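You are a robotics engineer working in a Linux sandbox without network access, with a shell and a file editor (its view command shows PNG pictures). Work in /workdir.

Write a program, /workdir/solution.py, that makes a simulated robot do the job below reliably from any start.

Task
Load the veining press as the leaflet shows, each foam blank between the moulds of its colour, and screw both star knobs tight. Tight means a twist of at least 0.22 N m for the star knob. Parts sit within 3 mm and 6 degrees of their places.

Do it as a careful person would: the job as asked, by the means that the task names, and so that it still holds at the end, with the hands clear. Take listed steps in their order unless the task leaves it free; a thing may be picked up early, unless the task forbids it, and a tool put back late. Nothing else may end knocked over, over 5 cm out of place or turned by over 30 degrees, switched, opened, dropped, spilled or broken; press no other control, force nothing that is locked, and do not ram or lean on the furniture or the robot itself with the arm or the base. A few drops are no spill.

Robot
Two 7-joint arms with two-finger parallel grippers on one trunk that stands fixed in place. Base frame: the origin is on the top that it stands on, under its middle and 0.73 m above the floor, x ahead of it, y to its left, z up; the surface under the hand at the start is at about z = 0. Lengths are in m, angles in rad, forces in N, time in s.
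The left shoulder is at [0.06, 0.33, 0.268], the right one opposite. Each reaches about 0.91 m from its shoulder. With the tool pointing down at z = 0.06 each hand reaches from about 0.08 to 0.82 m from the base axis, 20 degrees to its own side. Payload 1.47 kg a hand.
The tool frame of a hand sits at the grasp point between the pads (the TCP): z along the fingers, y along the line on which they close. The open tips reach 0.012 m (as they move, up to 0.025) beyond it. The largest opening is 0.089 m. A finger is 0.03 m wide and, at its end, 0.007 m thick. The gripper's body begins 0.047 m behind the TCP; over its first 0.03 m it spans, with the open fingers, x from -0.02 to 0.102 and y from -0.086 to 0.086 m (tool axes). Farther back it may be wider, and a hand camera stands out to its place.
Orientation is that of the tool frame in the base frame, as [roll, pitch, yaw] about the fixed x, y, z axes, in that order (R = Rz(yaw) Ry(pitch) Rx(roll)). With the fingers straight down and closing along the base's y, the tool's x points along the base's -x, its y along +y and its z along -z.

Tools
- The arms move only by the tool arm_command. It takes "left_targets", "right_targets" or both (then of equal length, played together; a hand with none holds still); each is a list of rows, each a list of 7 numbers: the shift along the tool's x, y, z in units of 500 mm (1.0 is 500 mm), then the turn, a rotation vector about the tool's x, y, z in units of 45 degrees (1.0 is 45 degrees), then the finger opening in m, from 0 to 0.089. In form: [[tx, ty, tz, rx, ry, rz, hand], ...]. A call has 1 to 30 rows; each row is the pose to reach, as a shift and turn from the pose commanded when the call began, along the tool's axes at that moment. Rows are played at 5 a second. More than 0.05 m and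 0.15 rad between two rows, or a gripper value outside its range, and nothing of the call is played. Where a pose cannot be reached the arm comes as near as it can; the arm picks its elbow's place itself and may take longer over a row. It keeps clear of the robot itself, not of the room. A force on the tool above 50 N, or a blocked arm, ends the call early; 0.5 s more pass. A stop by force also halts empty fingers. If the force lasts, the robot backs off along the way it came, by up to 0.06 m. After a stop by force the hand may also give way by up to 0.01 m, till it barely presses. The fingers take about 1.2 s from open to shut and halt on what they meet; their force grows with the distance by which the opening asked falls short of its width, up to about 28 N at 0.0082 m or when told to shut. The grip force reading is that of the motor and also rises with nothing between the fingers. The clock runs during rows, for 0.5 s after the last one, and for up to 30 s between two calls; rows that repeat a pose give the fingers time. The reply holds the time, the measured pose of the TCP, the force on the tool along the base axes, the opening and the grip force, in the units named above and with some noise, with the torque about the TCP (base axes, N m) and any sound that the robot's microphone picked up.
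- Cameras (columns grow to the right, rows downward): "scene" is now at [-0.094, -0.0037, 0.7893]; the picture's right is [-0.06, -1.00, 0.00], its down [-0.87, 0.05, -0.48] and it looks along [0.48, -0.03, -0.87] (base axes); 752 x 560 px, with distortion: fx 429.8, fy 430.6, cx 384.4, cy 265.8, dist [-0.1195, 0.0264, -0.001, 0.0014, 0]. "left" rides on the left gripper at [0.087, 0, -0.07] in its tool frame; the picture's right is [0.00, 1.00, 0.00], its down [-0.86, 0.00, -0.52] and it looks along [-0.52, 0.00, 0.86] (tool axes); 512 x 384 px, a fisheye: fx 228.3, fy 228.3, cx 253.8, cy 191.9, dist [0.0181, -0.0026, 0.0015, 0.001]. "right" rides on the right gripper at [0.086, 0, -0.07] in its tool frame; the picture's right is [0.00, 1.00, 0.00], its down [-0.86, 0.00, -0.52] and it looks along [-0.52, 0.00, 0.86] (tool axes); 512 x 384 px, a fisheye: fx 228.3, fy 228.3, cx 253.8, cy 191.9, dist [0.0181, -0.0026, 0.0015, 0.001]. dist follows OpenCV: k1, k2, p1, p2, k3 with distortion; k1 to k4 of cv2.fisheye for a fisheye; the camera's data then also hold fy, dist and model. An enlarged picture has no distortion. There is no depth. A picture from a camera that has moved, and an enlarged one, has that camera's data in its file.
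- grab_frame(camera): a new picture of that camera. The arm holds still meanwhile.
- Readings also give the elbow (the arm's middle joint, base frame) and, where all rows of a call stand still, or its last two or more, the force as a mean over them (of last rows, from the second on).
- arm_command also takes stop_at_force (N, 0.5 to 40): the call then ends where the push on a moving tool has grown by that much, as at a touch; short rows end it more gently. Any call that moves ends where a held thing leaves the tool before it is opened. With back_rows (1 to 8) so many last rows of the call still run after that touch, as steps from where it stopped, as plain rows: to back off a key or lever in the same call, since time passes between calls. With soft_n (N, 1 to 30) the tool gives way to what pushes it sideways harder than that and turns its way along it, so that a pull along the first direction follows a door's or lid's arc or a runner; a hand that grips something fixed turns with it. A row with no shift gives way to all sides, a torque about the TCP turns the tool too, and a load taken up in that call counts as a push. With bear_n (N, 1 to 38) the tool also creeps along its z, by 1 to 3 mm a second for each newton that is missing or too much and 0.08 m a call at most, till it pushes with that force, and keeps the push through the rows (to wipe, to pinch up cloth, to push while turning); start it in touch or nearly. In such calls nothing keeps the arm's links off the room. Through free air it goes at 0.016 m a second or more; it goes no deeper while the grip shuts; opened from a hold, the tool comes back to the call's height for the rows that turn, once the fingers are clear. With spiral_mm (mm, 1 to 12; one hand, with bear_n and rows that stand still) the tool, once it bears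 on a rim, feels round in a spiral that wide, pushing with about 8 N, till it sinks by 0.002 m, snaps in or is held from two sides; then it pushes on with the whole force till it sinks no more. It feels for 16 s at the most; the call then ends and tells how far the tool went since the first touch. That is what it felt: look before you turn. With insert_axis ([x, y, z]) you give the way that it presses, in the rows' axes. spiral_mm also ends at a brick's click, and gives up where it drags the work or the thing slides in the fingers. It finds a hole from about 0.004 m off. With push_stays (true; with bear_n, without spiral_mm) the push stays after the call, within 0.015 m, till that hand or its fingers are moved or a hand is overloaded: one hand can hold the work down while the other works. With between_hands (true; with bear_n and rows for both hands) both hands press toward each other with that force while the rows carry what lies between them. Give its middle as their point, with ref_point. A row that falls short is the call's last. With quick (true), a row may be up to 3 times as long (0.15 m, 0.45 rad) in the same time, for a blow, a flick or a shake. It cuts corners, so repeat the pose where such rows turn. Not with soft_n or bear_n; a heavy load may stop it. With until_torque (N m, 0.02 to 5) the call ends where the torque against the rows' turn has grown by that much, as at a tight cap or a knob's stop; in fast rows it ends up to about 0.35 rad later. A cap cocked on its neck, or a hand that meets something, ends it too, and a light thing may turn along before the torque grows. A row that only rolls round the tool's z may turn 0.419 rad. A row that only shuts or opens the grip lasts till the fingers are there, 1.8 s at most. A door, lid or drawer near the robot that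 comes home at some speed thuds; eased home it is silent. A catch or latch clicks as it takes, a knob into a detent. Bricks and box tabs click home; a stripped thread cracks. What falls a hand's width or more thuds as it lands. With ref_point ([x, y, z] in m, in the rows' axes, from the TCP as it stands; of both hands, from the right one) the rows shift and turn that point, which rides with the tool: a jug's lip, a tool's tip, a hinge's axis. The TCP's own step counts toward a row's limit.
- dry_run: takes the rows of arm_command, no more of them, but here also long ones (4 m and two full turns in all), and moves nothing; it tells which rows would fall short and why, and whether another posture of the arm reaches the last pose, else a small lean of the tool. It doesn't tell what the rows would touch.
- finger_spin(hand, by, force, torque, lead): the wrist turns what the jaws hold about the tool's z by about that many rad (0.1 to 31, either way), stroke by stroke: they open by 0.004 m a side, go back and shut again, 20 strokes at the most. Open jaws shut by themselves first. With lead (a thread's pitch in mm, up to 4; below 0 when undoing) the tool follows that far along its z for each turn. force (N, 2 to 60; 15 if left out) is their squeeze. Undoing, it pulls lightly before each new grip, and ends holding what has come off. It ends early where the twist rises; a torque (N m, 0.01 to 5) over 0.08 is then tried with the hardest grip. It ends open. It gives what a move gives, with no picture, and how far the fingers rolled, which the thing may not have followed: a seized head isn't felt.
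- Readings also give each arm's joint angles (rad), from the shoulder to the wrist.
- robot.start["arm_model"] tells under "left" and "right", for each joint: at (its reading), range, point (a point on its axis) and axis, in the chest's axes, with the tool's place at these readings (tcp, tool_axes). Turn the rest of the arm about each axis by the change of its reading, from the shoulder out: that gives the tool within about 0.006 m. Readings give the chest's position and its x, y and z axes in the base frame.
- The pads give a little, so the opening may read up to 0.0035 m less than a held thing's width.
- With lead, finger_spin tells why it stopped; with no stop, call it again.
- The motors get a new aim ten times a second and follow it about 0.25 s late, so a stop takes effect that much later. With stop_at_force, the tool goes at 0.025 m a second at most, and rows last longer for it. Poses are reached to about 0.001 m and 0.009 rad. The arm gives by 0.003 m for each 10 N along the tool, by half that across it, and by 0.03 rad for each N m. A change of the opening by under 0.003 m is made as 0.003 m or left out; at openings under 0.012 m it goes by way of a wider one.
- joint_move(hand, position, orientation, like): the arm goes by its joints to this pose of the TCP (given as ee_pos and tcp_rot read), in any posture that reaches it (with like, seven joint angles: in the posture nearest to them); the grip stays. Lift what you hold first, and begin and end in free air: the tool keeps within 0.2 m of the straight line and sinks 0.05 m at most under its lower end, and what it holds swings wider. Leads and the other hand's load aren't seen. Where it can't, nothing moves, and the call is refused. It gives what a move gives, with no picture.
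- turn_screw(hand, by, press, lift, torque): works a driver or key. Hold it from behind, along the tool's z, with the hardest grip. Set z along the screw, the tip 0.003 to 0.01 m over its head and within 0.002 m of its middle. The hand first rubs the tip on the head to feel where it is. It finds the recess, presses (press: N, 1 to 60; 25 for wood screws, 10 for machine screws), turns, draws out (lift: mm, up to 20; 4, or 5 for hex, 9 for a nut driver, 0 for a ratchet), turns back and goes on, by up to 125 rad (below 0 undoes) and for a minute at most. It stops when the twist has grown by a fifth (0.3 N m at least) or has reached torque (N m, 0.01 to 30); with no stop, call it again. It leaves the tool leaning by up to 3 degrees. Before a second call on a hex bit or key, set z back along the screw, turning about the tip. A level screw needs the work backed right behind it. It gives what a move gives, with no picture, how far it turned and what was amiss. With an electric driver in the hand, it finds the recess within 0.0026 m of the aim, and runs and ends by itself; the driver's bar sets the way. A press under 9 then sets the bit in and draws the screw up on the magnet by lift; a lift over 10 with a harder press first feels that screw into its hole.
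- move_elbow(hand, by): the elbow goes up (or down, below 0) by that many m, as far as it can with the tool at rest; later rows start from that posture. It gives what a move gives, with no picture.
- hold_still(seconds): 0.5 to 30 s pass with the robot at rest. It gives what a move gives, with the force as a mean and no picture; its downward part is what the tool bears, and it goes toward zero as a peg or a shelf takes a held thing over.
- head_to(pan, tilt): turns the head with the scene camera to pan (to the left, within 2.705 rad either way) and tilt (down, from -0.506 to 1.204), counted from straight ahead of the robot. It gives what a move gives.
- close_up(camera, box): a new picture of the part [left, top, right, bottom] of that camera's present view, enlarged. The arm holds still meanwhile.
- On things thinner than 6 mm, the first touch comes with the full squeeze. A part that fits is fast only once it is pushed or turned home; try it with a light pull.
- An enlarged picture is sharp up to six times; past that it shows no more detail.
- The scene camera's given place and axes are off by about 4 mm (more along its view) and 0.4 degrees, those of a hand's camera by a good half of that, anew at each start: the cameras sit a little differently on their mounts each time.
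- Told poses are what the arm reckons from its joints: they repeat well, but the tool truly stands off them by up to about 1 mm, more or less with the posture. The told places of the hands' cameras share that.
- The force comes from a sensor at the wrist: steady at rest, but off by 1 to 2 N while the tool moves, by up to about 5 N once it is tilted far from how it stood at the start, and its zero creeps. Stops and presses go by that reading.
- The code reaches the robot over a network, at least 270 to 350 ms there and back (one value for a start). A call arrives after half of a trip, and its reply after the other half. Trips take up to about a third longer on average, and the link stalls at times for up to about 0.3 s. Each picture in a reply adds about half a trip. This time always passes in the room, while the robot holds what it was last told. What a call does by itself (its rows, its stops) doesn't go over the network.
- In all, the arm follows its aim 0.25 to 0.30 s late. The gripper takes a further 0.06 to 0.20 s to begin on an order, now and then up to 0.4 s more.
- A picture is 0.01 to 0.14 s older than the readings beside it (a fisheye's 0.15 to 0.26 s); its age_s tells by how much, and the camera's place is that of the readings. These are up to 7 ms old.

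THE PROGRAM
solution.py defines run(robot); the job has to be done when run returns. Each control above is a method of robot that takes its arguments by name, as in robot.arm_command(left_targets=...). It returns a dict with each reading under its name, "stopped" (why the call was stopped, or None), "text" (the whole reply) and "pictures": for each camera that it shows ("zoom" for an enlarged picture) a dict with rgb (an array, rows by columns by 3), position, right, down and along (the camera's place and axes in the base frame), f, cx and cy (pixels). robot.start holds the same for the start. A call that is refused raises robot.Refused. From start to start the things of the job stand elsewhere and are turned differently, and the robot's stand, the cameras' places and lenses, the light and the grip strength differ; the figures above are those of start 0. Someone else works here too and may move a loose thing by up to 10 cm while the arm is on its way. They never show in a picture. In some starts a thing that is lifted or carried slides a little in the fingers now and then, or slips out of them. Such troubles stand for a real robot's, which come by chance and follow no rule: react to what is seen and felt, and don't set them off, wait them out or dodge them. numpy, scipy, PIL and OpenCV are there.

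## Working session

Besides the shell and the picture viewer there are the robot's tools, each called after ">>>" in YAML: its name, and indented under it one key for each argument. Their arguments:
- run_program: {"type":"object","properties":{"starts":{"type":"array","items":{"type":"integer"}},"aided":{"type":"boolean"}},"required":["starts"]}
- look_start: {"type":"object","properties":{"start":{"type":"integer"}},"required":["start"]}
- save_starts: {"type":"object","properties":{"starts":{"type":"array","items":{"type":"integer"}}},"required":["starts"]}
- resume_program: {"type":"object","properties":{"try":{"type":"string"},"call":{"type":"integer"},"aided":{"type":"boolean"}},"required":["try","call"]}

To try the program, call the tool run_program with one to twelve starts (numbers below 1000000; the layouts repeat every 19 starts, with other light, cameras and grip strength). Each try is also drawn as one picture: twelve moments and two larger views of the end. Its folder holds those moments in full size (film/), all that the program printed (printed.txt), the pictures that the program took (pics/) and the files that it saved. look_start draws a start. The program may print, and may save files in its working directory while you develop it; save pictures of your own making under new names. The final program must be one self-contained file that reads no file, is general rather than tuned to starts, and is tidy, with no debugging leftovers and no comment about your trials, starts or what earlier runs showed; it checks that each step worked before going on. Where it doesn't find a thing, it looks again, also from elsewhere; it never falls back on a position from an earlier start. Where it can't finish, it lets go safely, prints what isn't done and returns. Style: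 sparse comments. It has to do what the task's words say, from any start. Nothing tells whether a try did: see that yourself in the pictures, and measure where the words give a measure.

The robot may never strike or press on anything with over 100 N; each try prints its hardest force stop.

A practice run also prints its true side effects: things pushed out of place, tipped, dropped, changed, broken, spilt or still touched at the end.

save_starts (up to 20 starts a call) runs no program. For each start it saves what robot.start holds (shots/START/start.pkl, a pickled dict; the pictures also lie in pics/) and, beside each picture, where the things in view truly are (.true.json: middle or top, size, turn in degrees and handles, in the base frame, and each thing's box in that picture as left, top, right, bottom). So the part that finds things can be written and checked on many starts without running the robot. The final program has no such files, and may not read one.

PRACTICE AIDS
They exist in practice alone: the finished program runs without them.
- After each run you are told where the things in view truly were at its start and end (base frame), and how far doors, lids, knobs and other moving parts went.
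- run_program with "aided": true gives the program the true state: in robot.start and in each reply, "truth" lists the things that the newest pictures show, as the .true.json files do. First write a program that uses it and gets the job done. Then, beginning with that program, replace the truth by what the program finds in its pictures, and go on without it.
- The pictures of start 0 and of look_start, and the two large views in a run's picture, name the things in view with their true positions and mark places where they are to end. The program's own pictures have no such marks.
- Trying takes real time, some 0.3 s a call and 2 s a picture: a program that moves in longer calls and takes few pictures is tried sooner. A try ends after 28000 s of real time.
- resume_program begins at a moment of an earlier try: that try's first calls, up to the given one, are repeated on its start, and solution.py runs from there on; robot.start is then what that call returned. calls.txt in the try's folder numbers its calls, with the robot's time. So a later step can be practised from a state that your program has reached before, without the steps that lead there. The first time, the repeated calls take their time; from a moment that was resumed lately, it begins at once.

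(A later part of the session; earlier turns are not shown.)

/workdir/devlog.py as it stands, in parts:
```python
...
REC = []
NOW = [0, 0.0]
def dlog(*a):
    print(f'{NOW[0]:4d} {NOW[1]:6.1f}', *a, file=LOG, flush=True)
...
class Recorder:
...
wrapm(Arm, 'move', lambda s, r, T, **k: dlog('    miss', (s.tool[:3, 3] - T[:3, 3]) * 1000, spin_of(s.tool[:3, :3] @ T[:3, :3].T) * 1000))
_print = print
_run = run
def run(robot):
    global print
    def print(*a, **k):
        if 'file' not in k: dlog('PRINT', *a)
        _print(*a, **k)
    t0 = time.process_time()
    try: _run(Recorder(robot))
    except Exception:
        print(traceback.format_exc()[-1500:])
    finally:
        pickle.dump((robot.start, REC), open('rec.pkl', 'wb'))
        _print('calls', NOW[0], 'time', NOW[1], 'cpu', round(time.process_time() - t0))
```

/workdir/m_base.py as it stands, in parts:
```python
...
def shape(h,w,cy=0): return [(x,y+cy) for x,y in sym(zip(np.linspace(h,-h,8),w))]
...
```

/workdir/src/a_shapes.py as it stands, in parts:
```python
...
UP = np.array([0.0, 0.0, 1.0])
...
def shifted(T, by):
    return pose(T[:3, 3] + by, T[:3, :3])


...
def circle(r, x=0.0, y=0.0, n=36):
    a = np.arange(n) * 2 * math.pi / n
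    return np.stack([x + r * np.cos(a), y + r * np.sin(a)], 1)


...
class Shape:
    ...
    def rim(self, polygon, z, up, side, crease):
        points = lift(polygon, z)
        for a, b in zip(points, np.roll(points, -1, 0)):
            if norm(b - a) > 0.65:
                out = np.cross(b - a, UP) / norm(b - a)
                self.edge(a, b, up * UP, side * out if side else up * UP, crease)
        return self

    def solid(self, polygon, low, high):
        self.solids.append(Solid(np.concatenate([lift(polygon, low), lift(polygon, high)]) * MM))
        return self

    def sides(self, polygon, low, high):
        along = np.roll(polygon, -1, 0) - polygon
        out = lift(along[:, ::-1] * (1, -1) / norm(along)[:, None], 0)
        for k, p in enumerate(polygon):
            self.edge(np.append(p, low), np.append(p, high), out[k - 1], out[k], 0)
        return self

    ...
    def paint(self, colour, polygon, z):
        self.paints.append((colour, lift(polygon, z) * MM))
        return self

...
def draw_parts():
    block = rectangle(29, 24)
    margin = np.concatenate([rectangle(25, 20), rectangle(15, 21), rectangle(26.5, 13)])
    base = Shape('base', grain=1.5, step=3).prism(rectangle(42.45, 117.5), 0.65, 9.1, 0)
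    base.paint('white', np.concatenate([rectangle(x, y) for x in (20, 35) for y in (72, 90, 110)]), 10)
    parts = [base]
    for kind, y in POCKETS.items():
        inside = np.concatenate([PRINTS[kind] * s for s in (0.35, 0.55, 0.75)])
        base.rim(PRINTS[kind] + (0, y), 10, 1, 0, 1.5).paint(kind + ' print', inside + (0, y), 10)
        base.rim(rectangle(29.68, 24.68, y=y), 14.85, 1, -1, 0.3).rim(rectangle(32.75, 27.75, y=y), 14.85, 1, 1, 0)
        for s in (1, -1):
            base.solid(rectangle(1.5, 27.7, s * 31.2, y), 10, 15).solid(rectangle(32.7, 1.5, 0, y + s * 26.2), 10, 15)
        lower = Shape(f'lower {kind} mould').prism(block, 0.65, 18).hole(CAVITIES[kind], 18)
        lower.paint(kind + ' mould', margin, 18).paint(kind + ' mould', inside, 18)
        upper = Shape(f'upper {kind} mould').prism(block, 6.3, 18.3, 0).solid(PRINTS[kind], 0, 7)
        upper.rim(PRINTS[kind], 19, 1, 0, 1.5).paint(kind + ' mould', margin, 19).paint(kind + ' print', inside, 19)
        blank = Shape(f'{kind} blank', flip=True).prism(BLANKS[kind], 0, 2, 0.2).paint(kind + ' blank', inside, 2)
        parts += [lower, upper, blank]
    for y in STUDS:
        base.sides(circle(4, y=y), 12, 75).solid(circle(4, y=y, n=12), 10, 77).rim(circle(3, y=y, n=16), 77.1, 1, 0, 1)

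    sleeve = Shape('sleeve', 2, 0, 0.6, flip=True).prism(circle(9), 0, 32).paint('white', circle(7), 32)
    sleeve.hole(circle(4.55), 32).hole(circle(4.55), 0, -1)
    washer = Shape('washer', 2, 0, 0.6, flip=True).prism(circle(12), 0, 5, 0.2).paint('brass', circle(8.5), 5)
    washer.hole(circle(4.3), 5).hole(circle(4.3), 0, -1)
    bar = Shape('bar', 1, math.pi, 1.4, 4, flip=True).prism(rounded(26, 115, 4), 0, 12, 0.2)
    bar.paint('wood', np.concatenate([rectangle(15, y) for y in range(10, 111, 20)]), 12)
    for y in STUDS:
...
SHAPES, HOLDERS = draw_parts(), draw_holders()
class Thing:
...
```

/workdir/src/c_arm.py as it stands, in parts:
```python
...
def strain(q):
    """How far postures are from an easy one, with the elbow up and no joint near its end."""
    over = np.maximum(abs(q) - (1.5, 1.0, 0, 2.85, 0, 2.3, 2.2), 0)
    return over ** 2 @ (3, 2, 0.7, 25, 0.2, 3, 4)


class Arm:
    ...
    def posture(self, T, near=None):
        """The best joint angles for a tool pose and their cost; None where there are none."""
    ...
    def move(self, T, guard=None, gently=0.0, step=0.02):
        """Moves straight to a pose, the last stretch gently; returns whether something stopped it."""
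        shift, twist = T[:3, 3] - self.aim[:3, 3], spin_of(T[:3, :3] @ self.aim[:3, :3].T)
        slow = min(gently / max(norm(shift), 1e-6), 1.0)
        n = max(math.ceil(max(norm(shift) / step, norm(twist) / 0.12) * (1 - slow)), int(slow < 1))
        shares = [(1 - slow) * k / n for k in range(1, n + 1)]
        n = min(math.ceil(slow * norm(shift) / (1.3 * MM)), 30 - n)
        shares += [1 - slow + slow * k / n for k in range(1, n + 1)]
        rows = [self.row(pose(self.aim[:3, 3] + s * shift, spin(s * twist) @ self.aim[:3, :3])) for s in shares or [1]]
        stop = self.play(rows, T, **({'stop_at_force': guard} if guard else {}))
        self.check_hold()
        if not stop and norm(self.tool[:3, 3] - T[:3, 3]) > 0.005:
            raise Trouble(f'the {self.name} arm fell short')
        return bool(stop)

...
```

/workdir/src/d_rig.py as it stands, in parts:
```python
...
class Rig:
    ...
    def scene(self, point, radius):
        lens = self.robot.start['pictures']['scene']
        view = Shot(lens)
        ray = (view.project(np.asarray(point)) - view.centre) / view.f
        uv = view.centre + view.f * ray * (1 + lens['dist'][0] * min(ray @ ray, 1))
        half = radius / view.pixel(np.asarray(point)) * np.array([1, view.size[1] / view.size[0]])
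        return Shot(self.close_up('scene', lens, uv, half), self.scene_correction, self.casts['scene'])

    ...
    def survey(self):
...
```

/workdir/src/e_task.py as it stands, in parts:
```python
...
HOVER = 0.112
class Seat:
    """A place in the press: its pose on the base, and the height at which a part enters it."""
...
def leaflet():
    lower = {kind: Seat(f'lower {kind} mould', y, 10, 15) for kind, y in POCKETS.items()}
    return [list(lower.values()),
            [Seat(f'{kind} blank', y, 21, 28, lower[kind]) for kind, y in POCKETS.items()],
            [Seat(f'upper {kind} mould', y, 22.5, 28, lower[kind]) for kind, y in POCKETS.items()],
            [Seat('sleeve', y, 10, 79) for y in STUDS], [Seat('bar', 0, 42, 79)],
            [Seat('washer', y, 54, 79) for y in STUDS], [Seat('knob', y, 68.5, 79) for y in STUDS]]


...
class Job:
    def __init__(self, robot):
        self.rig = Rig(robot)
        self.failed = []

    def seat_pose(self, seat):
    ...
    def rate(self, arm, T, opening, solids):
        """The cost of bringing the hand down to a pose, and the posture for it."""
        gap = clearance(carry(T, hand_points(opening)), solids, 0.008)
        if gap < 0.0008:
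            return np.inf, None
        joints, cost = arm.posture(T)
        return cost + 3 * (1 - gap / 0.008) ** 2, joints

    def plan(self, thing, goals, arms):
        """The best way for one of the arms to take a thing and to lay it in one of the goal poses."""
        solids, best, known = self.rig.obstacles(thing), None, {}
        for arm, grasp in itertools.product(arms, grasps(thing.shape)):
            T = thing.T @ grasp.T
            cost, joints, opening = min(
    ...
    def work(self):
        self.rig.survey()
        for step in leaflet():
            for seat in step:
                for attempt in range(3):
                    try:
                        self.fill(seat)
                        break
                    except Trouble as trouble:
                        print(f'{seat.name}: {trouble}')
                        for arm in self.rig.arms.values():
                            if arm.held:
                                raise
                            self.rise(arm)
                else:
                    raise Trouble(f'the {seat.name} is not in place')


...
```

```bash
cd /workdir; grep -v '^ *[0-9]* *[0-9.]* *\(\. \|miss\)' runs/007_start1/dev.txt | cut -c1-200
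```

```text
   6    8.0 gather  missing ['sleeve']
  17   47.8 calib right [ 0.91 -0.06  2.58  4.53  0.55  3.93 -0.13 -1.59 -3.74] med 0.17 [334.93  -0.58   6.  ] r[ 0.    0.   -0.56]
  28   70.3 calib left [-0.73 -1.75 -0.56 -2.49  2.24 -3.88  1.07  0.72  5.16] med 0.17 [334.72   0.86   6.  ] r[0.   0.   2.55]
  31   75.6 gather  missing []
  31   75.6 thing board [377.49  -0.     0.01] r[ 0.    0.   -0.52]
  31   75.6 thing base [334.72   0.86   6.  ] r[0.   0.   2.55]
  31   75.6 thing lower leaf mould [289.33 356.48   9.47] r[ 8.56 -6.52  0.7 ]
  31   75.6 thing lower petal mould [389.68 356.75   9.53] r[ 6.69 -7.27  1.94]
  31   75.6 thing upper leaf mould [275.45 282.33   9.26] r[   5.71   -5.21 1352.92]
  31   75.6 thing upper petal mould [389.96 271.61   9.26] r[ 5.06 -5.14  2.2 ]
  31   75.6 thing bar [480.56   1.09  18.68] r[  4.68 -13.23   3.38]
  31   75.6 thing knob [ 290.01 -339.28    8.64] r[ 5.21 -2.55  1.17]
  31   75.6 thing knob [ 390.13 -339.23    8.69] r[ 3.06  0.24 -0.66]
  31   75.6 thing washer [ 293.64 -256.77    8.91] r[-1.26 -6.27 32.63]
  31   75.6 thing washer [ 395.03 -256.73    8.89] r[ -1.    -2.71 -52.69]
  31   75.6 thing leaf blank [294.63 193.68   9.24] r[-0.82 -3.55 -8.86]
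  31   75.6 thing petal blank [396.47 194.13   9.27] r[ -2.6   -4.84 -17.8 ]
  31   75.6 thing sleeve [ 473.46 -137.14    8.85] r[  0.28  -2.87 103.44]
  31   75.6 thing sleeve [ 248.86 -289.02    4.2 ] r[ -1.86  -1.19 127.02]
  31   75.6 casts {'scene': array([-0.03,  0.05]), 'left': array([-0.02,  0.03]), 'right': array([-0.01,  0.05])} scene [-2.54 -2.97  0.  ]
  35   84.0 gather ([],) missing []
  36   84.0 inspect lower leaf mould True [290.32 355.2    6.  ] r[ 0.   -0.    2.44]
  40   95.2 picked lower leaf mould left cost 1.6 open 0.072 hold [ 0.66  0.29 28.9 ] r[ 2225.68 -2211.58     1.75]
  42   98.0 hold 0.98 [  0.22  -0.67 -30.9 ] r[    0.49     4.76 -1564.56]
  44   98.0 base [334.96   0.95   5.92] r[0.  0.  3.4]
  47  105.1 hold 0.95 [  0.63  -0.74 -31.28] r[   -0.45     5.46 -1565.29]
  49  105.1 base [335.13   0.96   6.05] r[0.   0.   2.75]
  55  114.8 base [334.93   0.91   5.64] r[0.   0.   2.37]
  55  114.8 SEAT lower leaf mould True 1.0 [ 0.13 -0.82  0.34] r[-1.44  0.03 -0.1 ]
  58  121.7 gather ([],) missing []
  59  121.7 inspect lower petal mould True [389.91 355.22   6.  ] r[0.   0.   1.28]
  63  132.9 picked lower petal mould left cost 0.24 open 0.072 hold [ 0.98 -0.95 28.7 ] r[-2226.76  2214.51     1.76]
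  65  135.3 hold 0.93 [ -0.98  -0.94 -32.91] r[    0.57    -3.2  -1567.21]
  67  135.3 base [334.86   0.9    5.72] r[0.   0.   2.17]
  70  141.7 hold 0.93 [ -1.04  -0.5  -33.22] r[    2.8     -5.54 -1566.88]
  72  141.7 base [334.6    0.88   5.92] r[0.   0.   1.92]
  78  151.2 base [334.87   0.92   5.69] r[0.   0.   2.24]
  78  151.2 SEAT lower petal mould True 0.99 [0.6  0.68 0.09] r[ 1.8  -2.    0.65]
  81  156.2 gather ([],) missing []
  82  156.2 inspect leaf blank True [290.35 191.01  16.01] r[ 0.   -0.   -1.99]
  86  167.0 picked leaf blank left cost 2.32 open 0.043 hold [ 6.74  0.18 23.77] r[-3140.99    -3.12     6.28]
  88  168.6 hold 0.97 [ -5.41  -0.94 -25.34] r[   6.71    0.89 3138.51]
  90  168.6 base [334.74   0.93   6.27] r[0.   0.   2.45]
  93  174.6 hold 0.95 [ -6.74  -0.78 -25.28] r[   6.92    0.85 3137.39]
  95  174.6 base [334.77   1.21   5.97] r[0.   0.   2.42]
 101  182.7 base [334.85   1.02   5.82] r[0.   0.   2.16]
 101  182.7 SEAT leaf blank True 0.91 [0.42 1.08 1.82] r[21.6  12.78  7.5 ]
 104  188.5 gather ([],) missing []
 105  188.5 inspect petal blank True [390.6  190.68  16.  ] r[ 0.  -0.  -2.5]
 109  199.2 picked petal blank left cost 1.88 open 0.047 hold [-7.61  1.22 22.85] r[3137.99   -0.77    7.85]
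 111  201.7 hold 1.0 [  9.37  -0.33 -24.96] r[    7.79     5.39 -3090.68]
 113  201.7 base [334.46   0.72   5.87] r[0.  0.  1.4]
 116  208.6 hold 0.96 [  8.88  -0.51 -24.7 ] r[    8.15     5.4  -3090.22]
 118  208.6 base [334.62   1.07   6.05] r[0.   0.   1.62]
 124  216.9 base [334.61   0.96   5.93] r[0.   0.   1.51]
 124  216.9 SEAT petal blank True 0.79 [-0.26 -1.02 -1.19] r[-8.6   4.76 -4.31]
 127  222.5 gather ([],) missing []
 128  222.5 inspect upper leaf mould True [277.05 282.11   5.99] r[  -0.     -0.   1361.03]
 132  234.3 picked upper leaf mould left cost 2.18 open 0.072 hold [ 0.4  -0.03 30.61] r[ 2213.82 -2225.45    -0.44]
 134  236.7 hold 0.97 [  3.14  -1.59 -32.66] r[    1.21     1.31 -1566.3 ]
 136  236.7 base [334.87   0.87   5.89] r[0.   0.   2.31]
 139  242.6 hold 0.99 [  2.5   -1.04 -32.1 ] r[    1.41     0.71 -1565.29]
 141  242.6 base [335.1    0.9    5.86] r[0.   0.   2.71]
 147  252.1 base [335.07   0.86   6.04] r[0.  0.  3.3]
 147  252.1 SEAT upper leaf mould True 1.0 [0.92 0.51 0.18] r[ 2.08 -3.96 -0.86]
 150  258.4 gather ([],) missing []
 151  258.4 inspect upper petal mould True [390.63 270.77   5.99] r[-0.   0.   3.6]
 154  264.4 gather ([],) missing []
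 155  264.4 inspect upper petal mould True [389.84 270.19   6.  ] r[-0.    0.   -1.65]
 159  276.3 picked upper petal mould left cost 0.09 open 0.072 hold [ 0.57  0.2  30.7 ] r[ 2223.47 -2215.82    -0.46]
 161  278.4 hold 1.0 [  1.16  -0.57 -33.26] r[   -0.12     2.57 -1570.96]
 163  278.4 base [334.78   0.98   5.83] r[0.   0.   2.06]
 166  284.4 hold 1.0 [  1.12  -0.57 -32.7 ] r[    0.28     1.82 -1568.24]
 168  284.4 base [334.72   0.88   5.81] r[0.   0.   2.18]
 174  294.4 base [334.64   0.72   5.85] r[0.   0.   2.23]
 174  294.4 SEAT upper petal mould True 1.0 [0.89 0.23 0.45] r[ 1.41 -0.43 -1.72]
 177  300.9 gather ([],) missing []
 178  300.9 inspect sleeve True [ 472.91 -138.07    6.  ] r[ 0.    0.   58.43]
 182  311.8 picked sleeve left cost 0.89 open 0.032 hold [ 0.19  0.15 39.8 ] r[ 2217.72 -2223.57     6.21]
 184  316.3 hold 0.99 [ -1.22   0.96 -41.47] r[    3.96     1.3  -1567.89]
 186  316.3 base [335.07   0.63   6.2 ] r[0.   0.   2.26]
 193  330.6 base [334.93   0.43   5.82] r[0.   0.   1.89]
 193  330.6 SEAT sleeve True 0.99 [ 0.26 -0.02  0.72] r[-9.02  0.26 -0.77]
 196  336.0 gather ([],) missing []
 197  336.0 inspect sleeve True [ 249.35 -287.25    6.  ] r[  0.     0.   198.17]
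 197  336.0 PRINT sleeve: a pose is out of reach
 197  336.0 PRINT sleeve: a pose is out of reach
 197  336.0 PRINT sleeve: a pose is out of reach
 197  336.0 PRINT Not done: the sleeve is not in place
```

View /workdir/runs/007_start1/film.png

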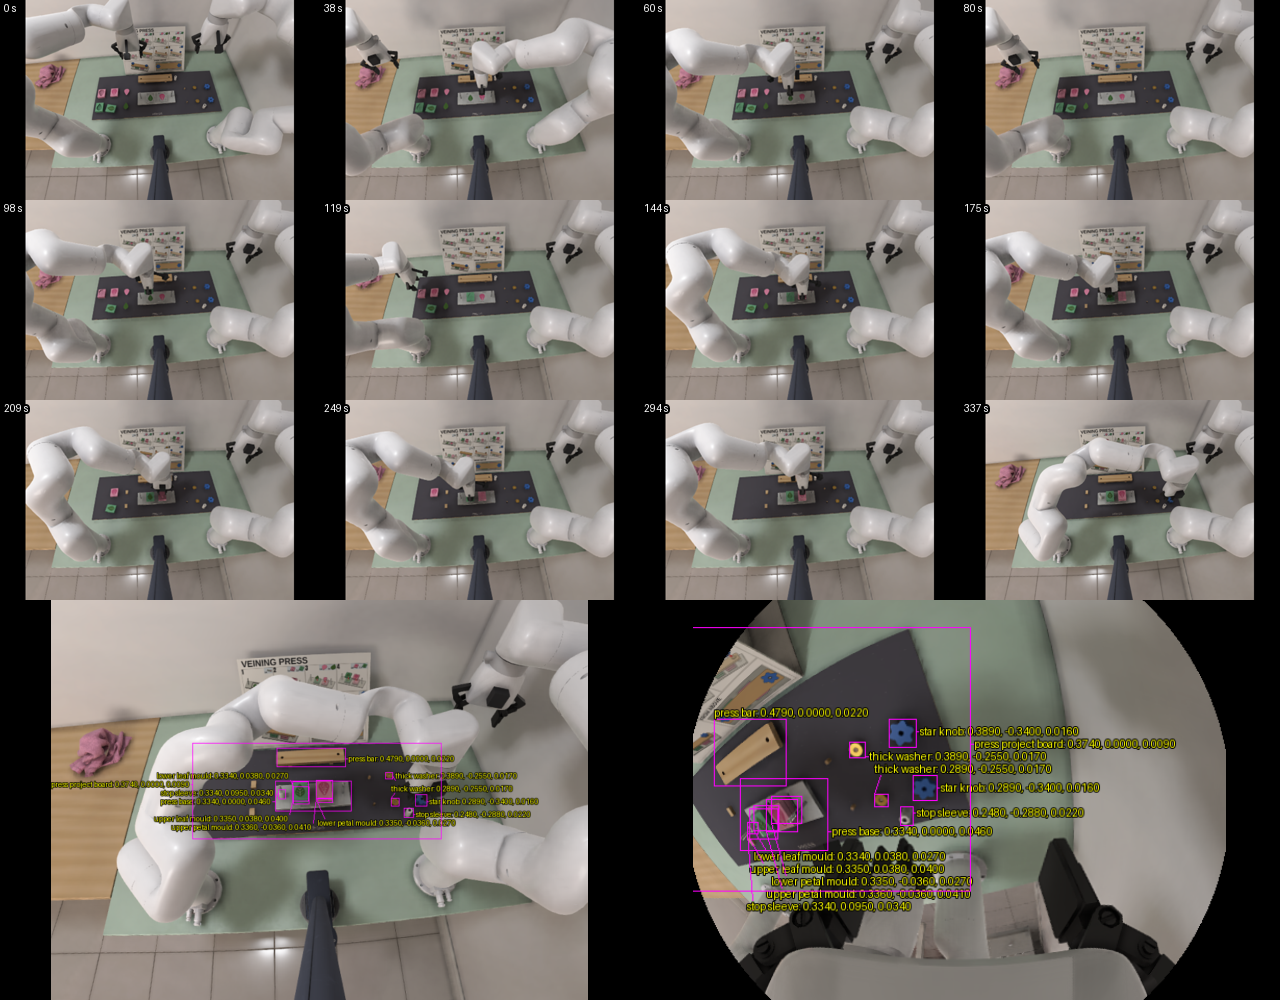

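```bash
cd /workdir && sed -n '/inspect lower leaf/,/SEAT lower leaf/p;/inspect leaf blank/,/SEAT leaf blank/p;/inspect upper leaf/,/SEAT upper leaf/p;/inspect sleeve/,$p' runs/007_start1/dev.txt | grep -v 'base \[' | sed 's/stop_at_force/saf/; s/  */ /g' | cut -c1-190
```

```text
 36 84.0 inspect lower leaf mould True [290.32 355.2 6. ] r[ 0. -0. 2.44]
 37 86.6 . arm_c l 1 [290.4 355.9 115.4] q [ 0.21 -0.78 -0.38 2.99 -0.33 0.92 -1.43] F [-0.1, -0.1, -0.1] Mz 0.0 w 0.072 0.1 
 37 86.6 miss [0.08 0.7 0.38] [ 2.01 -1.58 4.36]
 38 91.3 . arm_c l 8 {'saf': 5} [290.5 355.8 34.8] q [ 0.21 -0.4 -0.46 3.07 -0.4 0.46 -1.42] F [0.2, -0.2, 0.0] Mz 0.01 w 0.072 0.1 
 38 91.3 miss [ 0.18 0.6 -0.03] [ 2.01 -1.58 6.36]
 39 93.0 . arm_c l 1 [290.5 355.8 34.9] q [ 0.21 -0.4 -0.46 3.07 -0.4 0.46 -1.42] F [0.0, -0.4, 1.0] Mz 0.01 w 0.058 28.5 
 40 95.2 . arm_c l 7 [289.9 355.5 141. ] q [ 0.21 -0.84 -0.35 2.94 -0.3 1.03 -1.43] F [0.0, -0.2, -0.4] Mz -0.01 w 0.058 28.2 
 40 95.2 miss [-0.42 0.3 0.6 ] [ 2.01 -1.58 4.36]
 40 95.2 picked lower leaf mould left cost 1.6 open 0.072 hold [ 0.66 0.29 28.9 ] r[ 2225.68 -2211.58 1.75]
 41 98.0 . joint l [334.8 39.1 139.8] q [ 0.91 -0.11 -0.09 2.43 -0.02 0.81 -0.73] F [-0.4, 0.0, -0.7] Mz 0.0 w 0.058 27.6 
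 42 98.0 hold 0.98 [ 0.22 -0.67 -30.9 ] r[ 0.49 4.76 -1564.56]
 45 101.4 . arm_c l 1 [333.6 37.2 140.8] q [ 0.92 -0.1 -0.09 2.43 -0.02 0.82 -0.74] F [-0.2, -0.3, -0.3] Mz 0.01 w 0.058 27.8 
 45 101.4 miss [-0.47 -0.45 1. ] [-0.73 -0.25 1.62]
 46 105.1 . arm_c l 4 {'saf': 6} [334. 37.3 70.3] q [ 0.9 0.06 -0.08 2.49 0. 0.59 -0.75] F [-0.2, -0.3, -0.6] Mz 0.01 w 0.058 28.0 
 46 105.1 miss [-0.07 -0.35 0.49] [-0.73 -0.25 1.62]
 47 105.1 hold 0.95 [ 0.63 -0.74 -31.28] r[ -0.45 5.46 -1565.29]
 50 107.9 . arm_c l 1 [333.7 36.6 70. ] q [ 0.9 0.06 -0.08 2.49 0. 0.59 -0.75] F [0.0, -0.3, -0.5] Mz 0.02 w 0.058 27.9 
 50 107.9 miss [-0.49 -0.61 0.19] [-1.77 -0.41 1.54]
 51 111.4 . arm_c l 10 {'saf': 4} [334.2 36.9 47.2] q [ 0.9 0.12 -0.08 2.5 0.01 0.52 -0.76] F [-0.2, -0.6, 0.2] Mz 0.01 w 0.058 27.9 stopped in row 10 (left hand): the force on the tool chan
 51 111.4 miss [ 0.01 -0.31 1.38] [-1.77 -0.41 1.54]
 52 112.7 . arm_c l 1 [334.1 37. 47.1] q [ 0.9 0.12 -0.08 2.5 0.01 0.52 -0.76] F [-0.4, -0.6, -0.1] Mz 0.0 w 0.0653 0.1 
 53 114.8 . arm_c l 6 [334.3 36.9 132.2] q [ 0.89 -0.09 -0.07 2.44 -0.01 0.79 -0.74] F [0.2, -0.3, -0.1] Mz -0.01 w 0.0653 0.0 
 53 114.8 miss [0.1 0. 0.2] [0. 0. 0.]
 55 114.8 SEAT lower leaf mould True 1.0 [ 0.13 -0.82 0.34] r[-1.44 0.03 -0.1 ]
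 82 156.2 inspect leaf blank True [290.35 191.01 16.01] r[ 0. -0. -1.99]
 83 158.4 . arm_c l 1 [283.6 191.1 121.1] q [ 0.52 -0.58 0.04 2.89 0.04 0.83 0.53] F [-0.4, -0.4, -0.4] Mz 0.01 w 0.0428 0.1 
 83 158.4 miss [-0.35 0.08 0.44] [-0.59 4. 1.99]
 84 163.2 . arm_c l 8 {'saf': 5} [283.8 191.2 39.8] q [ 0.51 -0.27 0.06 2.97 0.04 0.44 0.53] F [0.1, -0.6, -0.5] Mz 0.01 w 0.0428 0.0 
 84 163.2 miss [-0.15 0.18 0.77] [-0.59 4. 1.99]
 85 164.6 . arm_c l 1 [283.7 191.2 39.8] q [ 0.51 -0.27 0.06 2.97 0.04 0.44 0.53] F [0.1, -0.5, -0.2] Mz 0.0 w 0.0288 12.1 
 86 167.0 . arm_c l 7 [283.7 191. 137.1] q [ 0.53 -0.62 0.03 2.87 0.02 0.9 0.54] F [0.0, -0.3, -0.4] Mz 0.0 w 0.0288 12.5 
 86 167.0 miss [-0.25 -0.02 0.1 ] [-0.4 4. 1.99]
 86 167.0 picked leaf blank left cost 2.32 open 0.043 hold [ 6.74 0.18 23.77] r[-3140.99 -3.12 6.28]
 87 168.6 . joint l [328.6 36.7 137.2] q [ 0.79 -0.11 0.04 2.44 0.01 0.81 0.82] F [-0.2, -0.2, -0.3] Mz 0.0 w 0.0288 12.4 
 88 168.6 hold 0.97 [ -5.41 -0.94 -25.34] r[ 6.71 0.89 3138.51]
 91 171.3 . arm_c l 1 [329. 37. 137.] q [ 0.79 -0.11 0.04 2.44 0.01 0.81 0.83] F [0.4, -0.2, -0.2] Mz 0.01 w 0.0288 11.9 
 91 171.3 miss [-0.61 0.81 -0.2 ] [-1.02 -1.28 3.32]
 92 174.6 . arm_c l 3 {'saf': 6} [328.5 37.1 77.4] q [0.79 0.03 0.04 2.5 0. 0.62 0.83] F [0.2, -0.3, 0.2] Mz 0.02 w 0.0288 12.1 
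 92 174.6 miss [-1.11 0.91 -0.12] [ 1.16 -1.27 3.31]
 93 174.6 hold 0.95 [ -6.74 -0.78 -25.28] r[ 6.92 0.85 3137.39]
 96 177.3 . arm_c l 1 [328.3 37. 77.4] q [0.79 0.03 0.04 2.5 0. 0.62 0.83] F [0.1, -0.4, -0.1] Mz 0.0 w 0.0288 12.2 
 96 177.3 miss [-0.16 0.36 -0.12] [ 1.14 -1.4 2.27]
 97 179.5 . arm_c l 5 {'saf': 4} [327.7 37.8 61.2] q [0.78 0.07 0.04 2.51 0. 0.56 0.84] F [-0.1, -0.5, -0.4] Mz 0.01 w 0.0288 11.7 
 97 179.5 miss [-0.76 1.16 0.42] [ 1.14 -1.4 2.27]
 98 180.8 . arm_c l 1 [327.9 37.5 60.8] q [0.78 0.07 0.04 2.51 0. 0.56 0.84] F [0.2, -0.4, -0.5] Mz 0.0 w 0.0352 0.0 
 99 182.7 . arm_c l 5 [327.9 37.3 137.2] q [ 0.78 -0.11 0.05 2.44 0.01 0.81 0.84] F [0.0, -0.4, -0.5] Mz 0.0 w 0.0352 0.1 
 99 182.7 miss [-0.56 0.66 0.74] [-1.03 -2.42 10.28]
 101 182.7 SEAT leaf blank True 0.91 [0.42 1.08 1.82] r[21.6 12.78 7.5 ]
 128 222.5 inspect upper leaf mould True [277.05 282.11 5.99] r[ -0. -0. 1361.03]
 129 225.2 . arm_c l 2 [277.4 281.2 115.6] q [ 0.68 -0.87 -0.54 3. -0.48 1. 0.37] F [0.0, 0.2, 0.0] Mz 0.0 w 0.072 0.1 
 129 225.2 miss [ 0.35 -0.91 0.58] [ 4.36 3.15 -5.24]
 130 229.9 . arm_c l 8 {'saf': 5} [276.7 282.1 36.5] q [ 0.69 -0.49 -0.69 3.08 -0.63 0.54 0.4 ] F [0.2, -0.3, 0.0] Mz 0.0 w 0.072 0.0 
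 130 229.9 miss [-0.35 -0.01 0.17] [ 3.93 1.2 -5.24]
 131 232.0 . arm_c l 1 [276.7 282.1 36.6] q [ 0.69 -0.49 -0.69 3.08 -0.63 0.54 0.4 ] F [0.1, -0.1, 0.4] Mz 0.0 w 0.058 27.8 
 132 234.3 . arm_c l 7 [277.5 281.8 143.5] q [ 0.7 -0.94 -0.51 2.94 -0.45 1.12 0.37] F [0.1, -0.6, -0.8] Mz 0.0 w 0.058 27.8 
 132 234.3 miss [ 0.45 -0.31 0.85] [ 1.08 6.93 -6.23]
 132 234.3 picked upper leaf mould left cost 2.18 open 0.072 hold [ 0.4 -0.03 30.61] r[ 2213.82 -2225.45 -0.44]
 133 236.7 . joint l [334.2 37.1 142.4] q [ 0.85 -0.11 -0.04 2.42 -0.01 0.82 -0.75] F [0.3, -0.6, -0.9] Mz 0.01 w 0.058 28.2 
 134 236.7 hold 0.97 [ 3.14 -1.59 -32.66] r[ 1.21 1.31 -1566.3 ]
 137 239.4 . arm_c l 1 [334.3 35.4 142.2] q [ 0.86 -0.1 -0.03 2.42 -0.01 0.82 -0.74] F [0.1, -0.6, -0.6] Mz 0.0 w 0.058 27.9 
 137 239.4 miss [ 0.95 0.22 -0.2 ] [2.93 0.02 1.29]
 138 242.6 . arm_c l 3 {'saf': 6} [333.9 36.1 84.3] q [ 0.85 0.02 -0.03 2.48 -0.01 0.64 -0.74] F [0.0, -0.2, -0.3] Mz 0.01 w 0.058 27.7 
 138 242.6 miss [ 0.55 0.92 -0.22] [2.93 0.02 1.29]
 139 242.6 hold 0.99 [ 2.5 -1.04 -32.1 ] r[ 1.41 0.71 -1565.29]
 142 245.2 . arm_c l 1 [334. 35.9 84.6] q [ 0.85 0.02 -0.03 2.48 -0.01 0.64 -0.74] F [0.1, -0.1, -0.4] Mz 0.0 w 0.058 27.9 
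 142 245.2 miss [-0.12 0.04 0.08] [ 2.44 -0.23 1.9 ]
 143 248.7 . arm_c l 10 {'saf': 4} [335.1 36. 61.3] q [ 0.84 0.09 -0.02 2.49 -0. 0.57 -0.74] F [0.0, -0.3, 0.5] Mz 0.01 w 0.058 28.2 stopped in row 10 (left hand): the force on the tool chan
 143 248.7 miss [0.98 0.14 2.15] [ 2.44 -0.23 1.9 ]
 144 250.2 . arm_c l 1 [335.1 36. 61.3] q [ 0.84 0.09 -0.02 2.49 -0. 0.57 -0.74] F [-0.1, -0.5, 0.2] Mz 0.01 w 0.0648 0.2 
 145 252.1 . arm_c l 5 [334.6 36.8 132. ] q [ 0.83 -0.09 -0.01 2.44 -0.01 0.79 -0.74] F [-0.3, -0.2, -0.2] Mz 0.0 w 0.0648 0.0 
 145 252.1 miss [-0.5 0.8 0.08] [ 0.01 -2. -0. ]
 147 252.1 SEAT upper leaf mould True 1.0 [0.92 0.51 0.18] r[ 2.08 -3.96 -0.86]
 178 300.9 inspect sleeve True [ 472.91 -138.07 6. ] r[ 0. 0. 58.43]
 179 303.3 . arm_c l 1 [ 472.6 -138. 122.6] q [ 0.83 0.62 0.02 1.49 -0.02 1.03 -0.66] F [0.6, -0.8, -0.5] Mz 0.01 w 0.0319 0.0 
 179 303.3 miss [-0.31 0.07 0.95] [-1.79 -3.7 -2.63]
 180 307.9 . arm_c l 8 {'saf': 5} [ 472.9 -137.8 45.7] q [ 0.83 0.73 0.03 1.54 -0.03 0.87 -0.65] F [0.1, -0.3, -0.1] Mz 0.0 w 0.0319 0.0 
 180 307.9 miss [-0.01 0.27 0.6 ] [-1.91 -1.7 -2.64]
 181 309.6 . arm_c l 1 [ 472.9 -137.8 45.8] q [ 0.83 0.73 0.03 1.54 -0.03 0.87 -0.65] F [0.2, -0.4, 0.0] Mz 0.0 w 0.0175 27.6 
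 182 311.8 . arm_c l 7 [ 472.9 -137.3 151.4] q [ 0.81 0.59 0.04 1.45 -0.03 1.1 -0.65] F [0.2, -0.3, -0.7] Mz 0.01 w 0.0175 27.6 
 182 311.8 miss [-0.01 0.77 -0.44] [ 0.09 -1.59 -2.64]
 182 311.8 picked sleeve left cost 0.89 open 0.032 hold [ 0.19 0.15 39.8 ] r[ 2217.72 -2223.57 6.21]
 183 316.3 . joint l [334.3 95.8 151.7] q [ 0.71 -0.26 -0. 2.54 0. 0.86 2.28] F [0.1, -0.5, -0.5] Mz 0.0 w 0.0175 27.8 
 184 316.3 hold 0.99 [ -1.22 0.96 -41.47] r[ 3.96 1.3 -1567.89]
 187 319.1 . arm_c l 1 [333.9 93.5 151.6] q [ 0.71 -0.25 0. 2.54 0. 0.86 2.28] F [0.4, -0.3, 0.0] Mz -0.01 w 0.0175 28.1 
 187 319.1 miss [-0.13 -0.84 -0.1 ] [ 0.31 0.24 -2. ]
 188 322.5 . arm_c l 11 {'saf': 4} [333.9 93.9 120.5] q [ 0.71 -0.19 0.01 2.58 0. 0.75 2.28] F [-0.1, -0.6, -0.3] Mz 0.0 w 0.0175 27.9 
 188 322.5 miss [-0.13 -0.44 -0.17] [-1.69 0.25 -2. ]
 189 326.8 . arm_c l 8 {'saf': 5} [334. 94.1 57.7] q [ 0.7 -0.02 0.01 2.63 0. 0.53 2.28] F [-0.1, 0.1, 2.2] Mz 0.01 w 0.0175 27.9 
 189 326.8 miss [-0.03 -0.24 1.03] [-1.69 -1.75 -2. ]
 190 328.5 . arm_c l 1 [334.1 94. 56.6] q [ 0.7 -0.01 0.01 2.63 0. 0.52 2.28] F [0.4, -0.4, -0.1] Mz 0.01 w 0.0248 0.0 
 191 330.6 . arm_c l 6 [334.3 93.9 137.2] q [ 0.69 -0.23 0.02 2.56 0.01 0.81 2.27] F [0.1, -0.1, 0.0] Mz 0.0 w 0.0248 0.0 
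 191 330.6 miss [ 0.27 -0.44 0.11] [-1.7 -3.94 -2. ]
 193 330.6 SEAT sleeve True 0.99 [ 0.26 -0.02 0.72] r[-9.02 0.26 -0.77]
 194 334.7 . joint l [ 248.1 -289. 137.1] q [ 0.79 0.83 0.75 1.29 -0.57 1.23 1.7 ] F [0.6, -0.3, -0.3] Mz 0.0 w 0.0248 0.0 
 195 336.0 . arm_c l 1 [ 248.5 -289.1 136.6] q [ 0.79 0.84 0.75 1.29 -0.57 1.23 1.69] F [0.3, -0.5, -0.1] Mz -0.01 w 0.0316 0.1 
 196 336.0 gather ([],) missing []
 197 336.0 inspect sleeve True [ 249.35 -287.25 6. ] r[ 0. 0. 198.17]
 197 336.0 PRINT sleeve: a pose is out of reach
 197 336.0 PRINT sleeve: a pose is out of reach
 197 336.0 PRINT sleeve: a pose is out of reach
 197 336.0 PRINT Not done: the sleeve is not in place
```

```bash
cd /workdir && python - <<'E'
s=open('src/a_shapes.py').read()
for a,b in [("0.65, 9.1, 0)","0.65, 11.1, 0)"),("for y in (72, 90, 110)]), 10)","for y in (72, 90, 110)]), 12)"),
 ("(0, y), 10, 1, 0, 1.5).paint(kind + ' print', inside + (0, y), 10)","(0, y), 12, 1, 0, 1.5).paint(kind + ' print', inside + (0, y), 12)"),
 ("y=y), 14.85, 1, -1, 0.3)","y=y), 16.85, 1, -1, 0.3)"),("y=y), 14.85, 1, 1, 0)","y=y), 16.85, 1, 1, 0)"),
 ("s * 31.2, y), 10, 15)","s * 31.2, y), 12, 17)"),("y + s * 26.2), 10, 15)","y + s * 26.2), 12, 17)"),
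 ("base.sides(circle(4, y=y), 12, 75).solid(circle(4, y=y, n=12), 10, 77).rim(circle(3, y=y, n=16), 77.1, 1, 0, 1)",
  "base.sides(circle(4, y=y), 14, 77).solid(circle(4, y=y, n=12), 12, 79).rim(circle(3, y=y, n=16), 79.1, 1, 0, 1)")]:
    assert a in s,a
    s=s.replace(a,b)
open('src/a_shapes.py','w').write(s)
s=open('src/e_task.py').read()
for a,b in [("y, 10, 15) for kind","y, 12, 17) for kind"),("y, 21, 28, lower","y, 23, 30, lower"),("y, 22.5, 28, lower","y, 25, 30, lower"),
 ("Seat('sleeve', y, 10, 79)","Seat('sleeve', y, 12, 79)"),("Seat('bar', 0, 42, 79)","Seat('bar', 0, 44, 79)"),("Seat('washer', y, 54, 79)","Seat('washer', y, 56, 79)"),
 ("Seat('knob', y, 68.5, 79)","Seat('knob', y, 70, 79)"),
 ("""        joints, cost = arm.posture(T)
        return cost + 3 * (1 - gap / 0.008) ** 2, joints
""","""        joints, cost = arm.posture(T)
        if joints is not None:
            high = arm.posture(shifted(T, (HOVER + 0.04 - T[2, 3]) * UP), joints)[0]
            if high is None or abs(high - joints).max() > 0.9:
                return np.inf, None
            cost += 0.3 * strain(high)
        return cost + 3 * (1 - gap / 0.008) ** 2, joints
"""),
 ("""                for attempt in range(3):
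                    try:""","""                for attempt in range(3):
                    if seat in self.rig.seated:
                        break
                    try:"""),
 ("""        self.rig.survey()
        for step in leaflet():""","""        if not self.rig.base:
            self.rig.survey()
        for step in self.steps:"""),
 ("        self.failed = []\n","        self.steps, self.failed = leaflet(), []\n"),
 ]:
    assert a in s,a
    s=s.replace(a,b)
open('src/e_task.py','w').write(s)
s=open('src/d_rig.py').read()
s=s.replace("""        lens = self.robot.start['pictures']['scene']
""","""        lens = self.robot.start['pictures']['scene']
""")
open('src/d_rig.py','w').write(s)
s=open('devlog.py').read()
s=s.replace("_print = print\n","""STATES = {}
def dump(job):
    r = job.rig; seats = [s for st in job.steps for s in st]
    tt = lambda t: (t.shape.name, t.T.copy()) if t else None
    STATES[NOW[0]] = dict(board=tt(r.board), base=tt(r.base), loose=[tt(t) for t in r.loose], seated={seats.index(s): tt(t) for s, t in r.seated.items()},
        casts=dict(r.casts), scene=r.scene_correction, arms={n: (a.correction, a.aim, a.opening, tt(a.held), a.held_width) for n, a in r.arms.items()})
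def restore(job, st):
    r = job.rig; seats = [s for stp in job.steps for s in stp]
    tt = lambda t: Thing(SHAPES[t[0]], t[1]) if t else None
    r.board, r.base, r.loose = tt(st['board']), tt(st['base']), [tt(t) for t in st['loose']]
    r.seated = {seats[i]: tt(t) for i, t in st['seated'].items()}
    r.casts, r.scene_correction = st['casts'], st['scene']
    for n, a in r.arms.items():
        a.correction, a.aim, a.opening, h, a.held_width = st['arms'][n]; a.held = tt(h)
def marked(cls, name):
    f = getattr(cls, name)
    def g(self, *a, **k):
        dump(self); dlog('MARK', name, *[getattr(x, 'name', '') for x in a]); return f(self, *a, **k)
    setattr(cls, name, g)
for _n in ('fill', 'screw', 'tighten', 'regroup'):
    if hasattr(Job, _n): marked(Job, _n)
RESUME = None
_init = Job.__init__
def init(self, robot):
    if RESUME:
        start, st, call = pickle.loads(base64.b64decode(RESUME))
        for p in start['pictures'].values(): p['rgb'] = np.zeros(p['rgb'], np.uint8)
        now = robot.start; robot.start = start; NOW[0] = call
    _init(self, robot)
    if RESUME:
        self.rig.state.update(now); restore(self, st)
    JOBS.append(self)
JOBS = []
Job.__init__ = init
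_print = print
""")
s=s.replace("        pickle.dump((robot.start, REC), open('rec.pkl', 'wb'))\n","""        if JOBS: dump(JOBS[0])
        pickle.dump((JOBS[0].rig.robot.start, REC), open('rec.pkl', 'wb')); pickle.dump(STATES, open('states.pkl', 'wb'))
""")
open('devlog.py','w').write(s)
open('mkresume.py','w').write('''import sys,pickle,base64,glob
d=glob.glob(f'runs/{sys.argv[1]}*')[0]; call=int(sys.argv[2])
start=pickle.load(open(d+'/rec.pkl','rb'))[0]; st=pickle.load(open(d+'/states.pkl','rb'))[call]
start=dict(start); start['pictures']={c:{**p,'rgb':p['rgb'].shape} for c,p in start['pictures'].items()}
open('resume.py','w').write('RESUME = '+repr(base64.b64encode(pickle.dumps((start,st,call),2)).decode())+'\\n')
''')
E
cat build.sh; python t4.py 1 2 7; ./build.sh devlog.py
```

```text
#!/bin/bash
# usage: build.sh [extra files]  -> solution.py
cd /workdir && cat src/[a-z]_*.py "$@" > solution.py && python -c "import ast;ast.parse(open('solution.py').read())"
1 l1.7 l0.2 l2.3 l1.9 r1.4 l0.1 r0.2 l2.0 l0.4 r1.1 r2.1 r0.0 r1.5 9
2 r2.7 l0.3 l2.5 l2.3 r1.3 l0.0 r2.9 sleeve NONE r0.1 r1.2 l3.9 r0.2 r2.8 8
7 l1.7 l0.2 l2.4 l2.0 r1.3 l0.1 r0.0 r3.0 l0.4 r1.1 r2.1 r0.0 r1.5 9
```

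```bash
cd /workdir && python - <<'E'
import pickle,json,numpy as np
s=pickle.load(open('shots/1/start.pkl','rb'))
print([j['range'] for j in s['arm_model']['right']['joints']] if 'joints' in s['arm_model']['right'] else s['arm_model']['right'].keys())
for i in range(19):
    T=json.load(open(f'shots/{i}/pics/000_scene.true.json'))['things']
    B=[t for t in T if t['name']=='press base'][0]['centre']
    print(i,B[:2],[(t['centre'],round(float(min(np.hypot(t['centre'][0]-.06,abs(t['centre'][1])-.33),9)),3)) for t in T if 'sleeve' in t['name']])
E
```

```text
dict_keys(['at', 'range', 'point', 'axis', 'slides', 'tcp', 'tool_axes'])
0 [0.334, 0.0] [([0.231, 0.102, 0.022], 0.285), ([0.196, 0.034, 0.016], 0.326)]
1 [0.334, 0.0] [([0.248, -0.288, 0.022], 0.193), ([0.472, -0.138, 0.022], 0.455)]
2 [0.284, -0.05] [([0.211, -0.467, 0.016], 0.204), ([0.185, -0.341, 0.022], 0.125)]
3 [0.334, -0.1] [([0.488, -0.292, 0.022], 0.43), ([0.485, -0.414, 0.022], 0.433)]
4 [0.284, 0.1] [([0.368, 0.013, 0.022], 0.442), ([0.208, -0.196, 0.022], 0.2)]
5 [0.284, 0.05] [([0.389, -0.262, 0.022], 0.336), ([0.197, -0.037, 0.022], 0.323)]
6 [0.334, 0.1] [([0.353, -0.13, 0.022], 0.355), ([0.23, 0.206, 0.022], 0.21)]
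7 [0.334, 0.0] [([0.256, -0.413, 0.016], 0.213), ([0.438, -0.148, 0.022], 0.42)]
8 [0.284, 0.1] [([0.202, 0.067, 0.022], 0.299), ([0.459, -0.182, 0.022], 0.426)]
9 [0.334, -0.05] [([0.242, -0.283, 0.022], 0.188), ([0.35, -0.229, 0.022], 0.307)]
10 [0.334, 0.1] [([0.217, 0.17, 0.022], 0.224), ([0.517, -0.173, 0.022], 0.483)]
11 [0.334, 0.0] [([0.342, -0.33, 0.022], 0.282), ([0.363, 0.139, 0.022], 0.358)]
12 [0.284, 0.05] [([0.236, -0.367, 0.016], 0.18), ([0.189, -0.193, 0.022], 0.188)]
13 [0.334, 0.0] [([0.249, 0.097, 0.022], 0.3), ([0.405, -0.092, 0.022], 0.419)]
14 [0.334, 0.05] [([0.362, -0.161, 0.022], 0.346), ([0.509, -0.207, 0.022], 0.466)]
15 [0.334, 0.05] [([0.196, -0.232, 0.008], 0.168), ([0.236, -0.132, 0.022], 0.265)]
16 [0.334, 0.0] [([0.426, -0.008, 0.022], 0.487), ([0.424, -0.206, 0.022], 0.385)]
17 [0.334, -0.05] [([0.262, -0.092, 0.022], 0.312), ([0.469, -0.207, 0.022], 0.427)]
18 [0.334, 0.0] [([0.445, -0.179, 0.022], 0.414), ([0.491, -0.181, 0.022], 0.456)]
```

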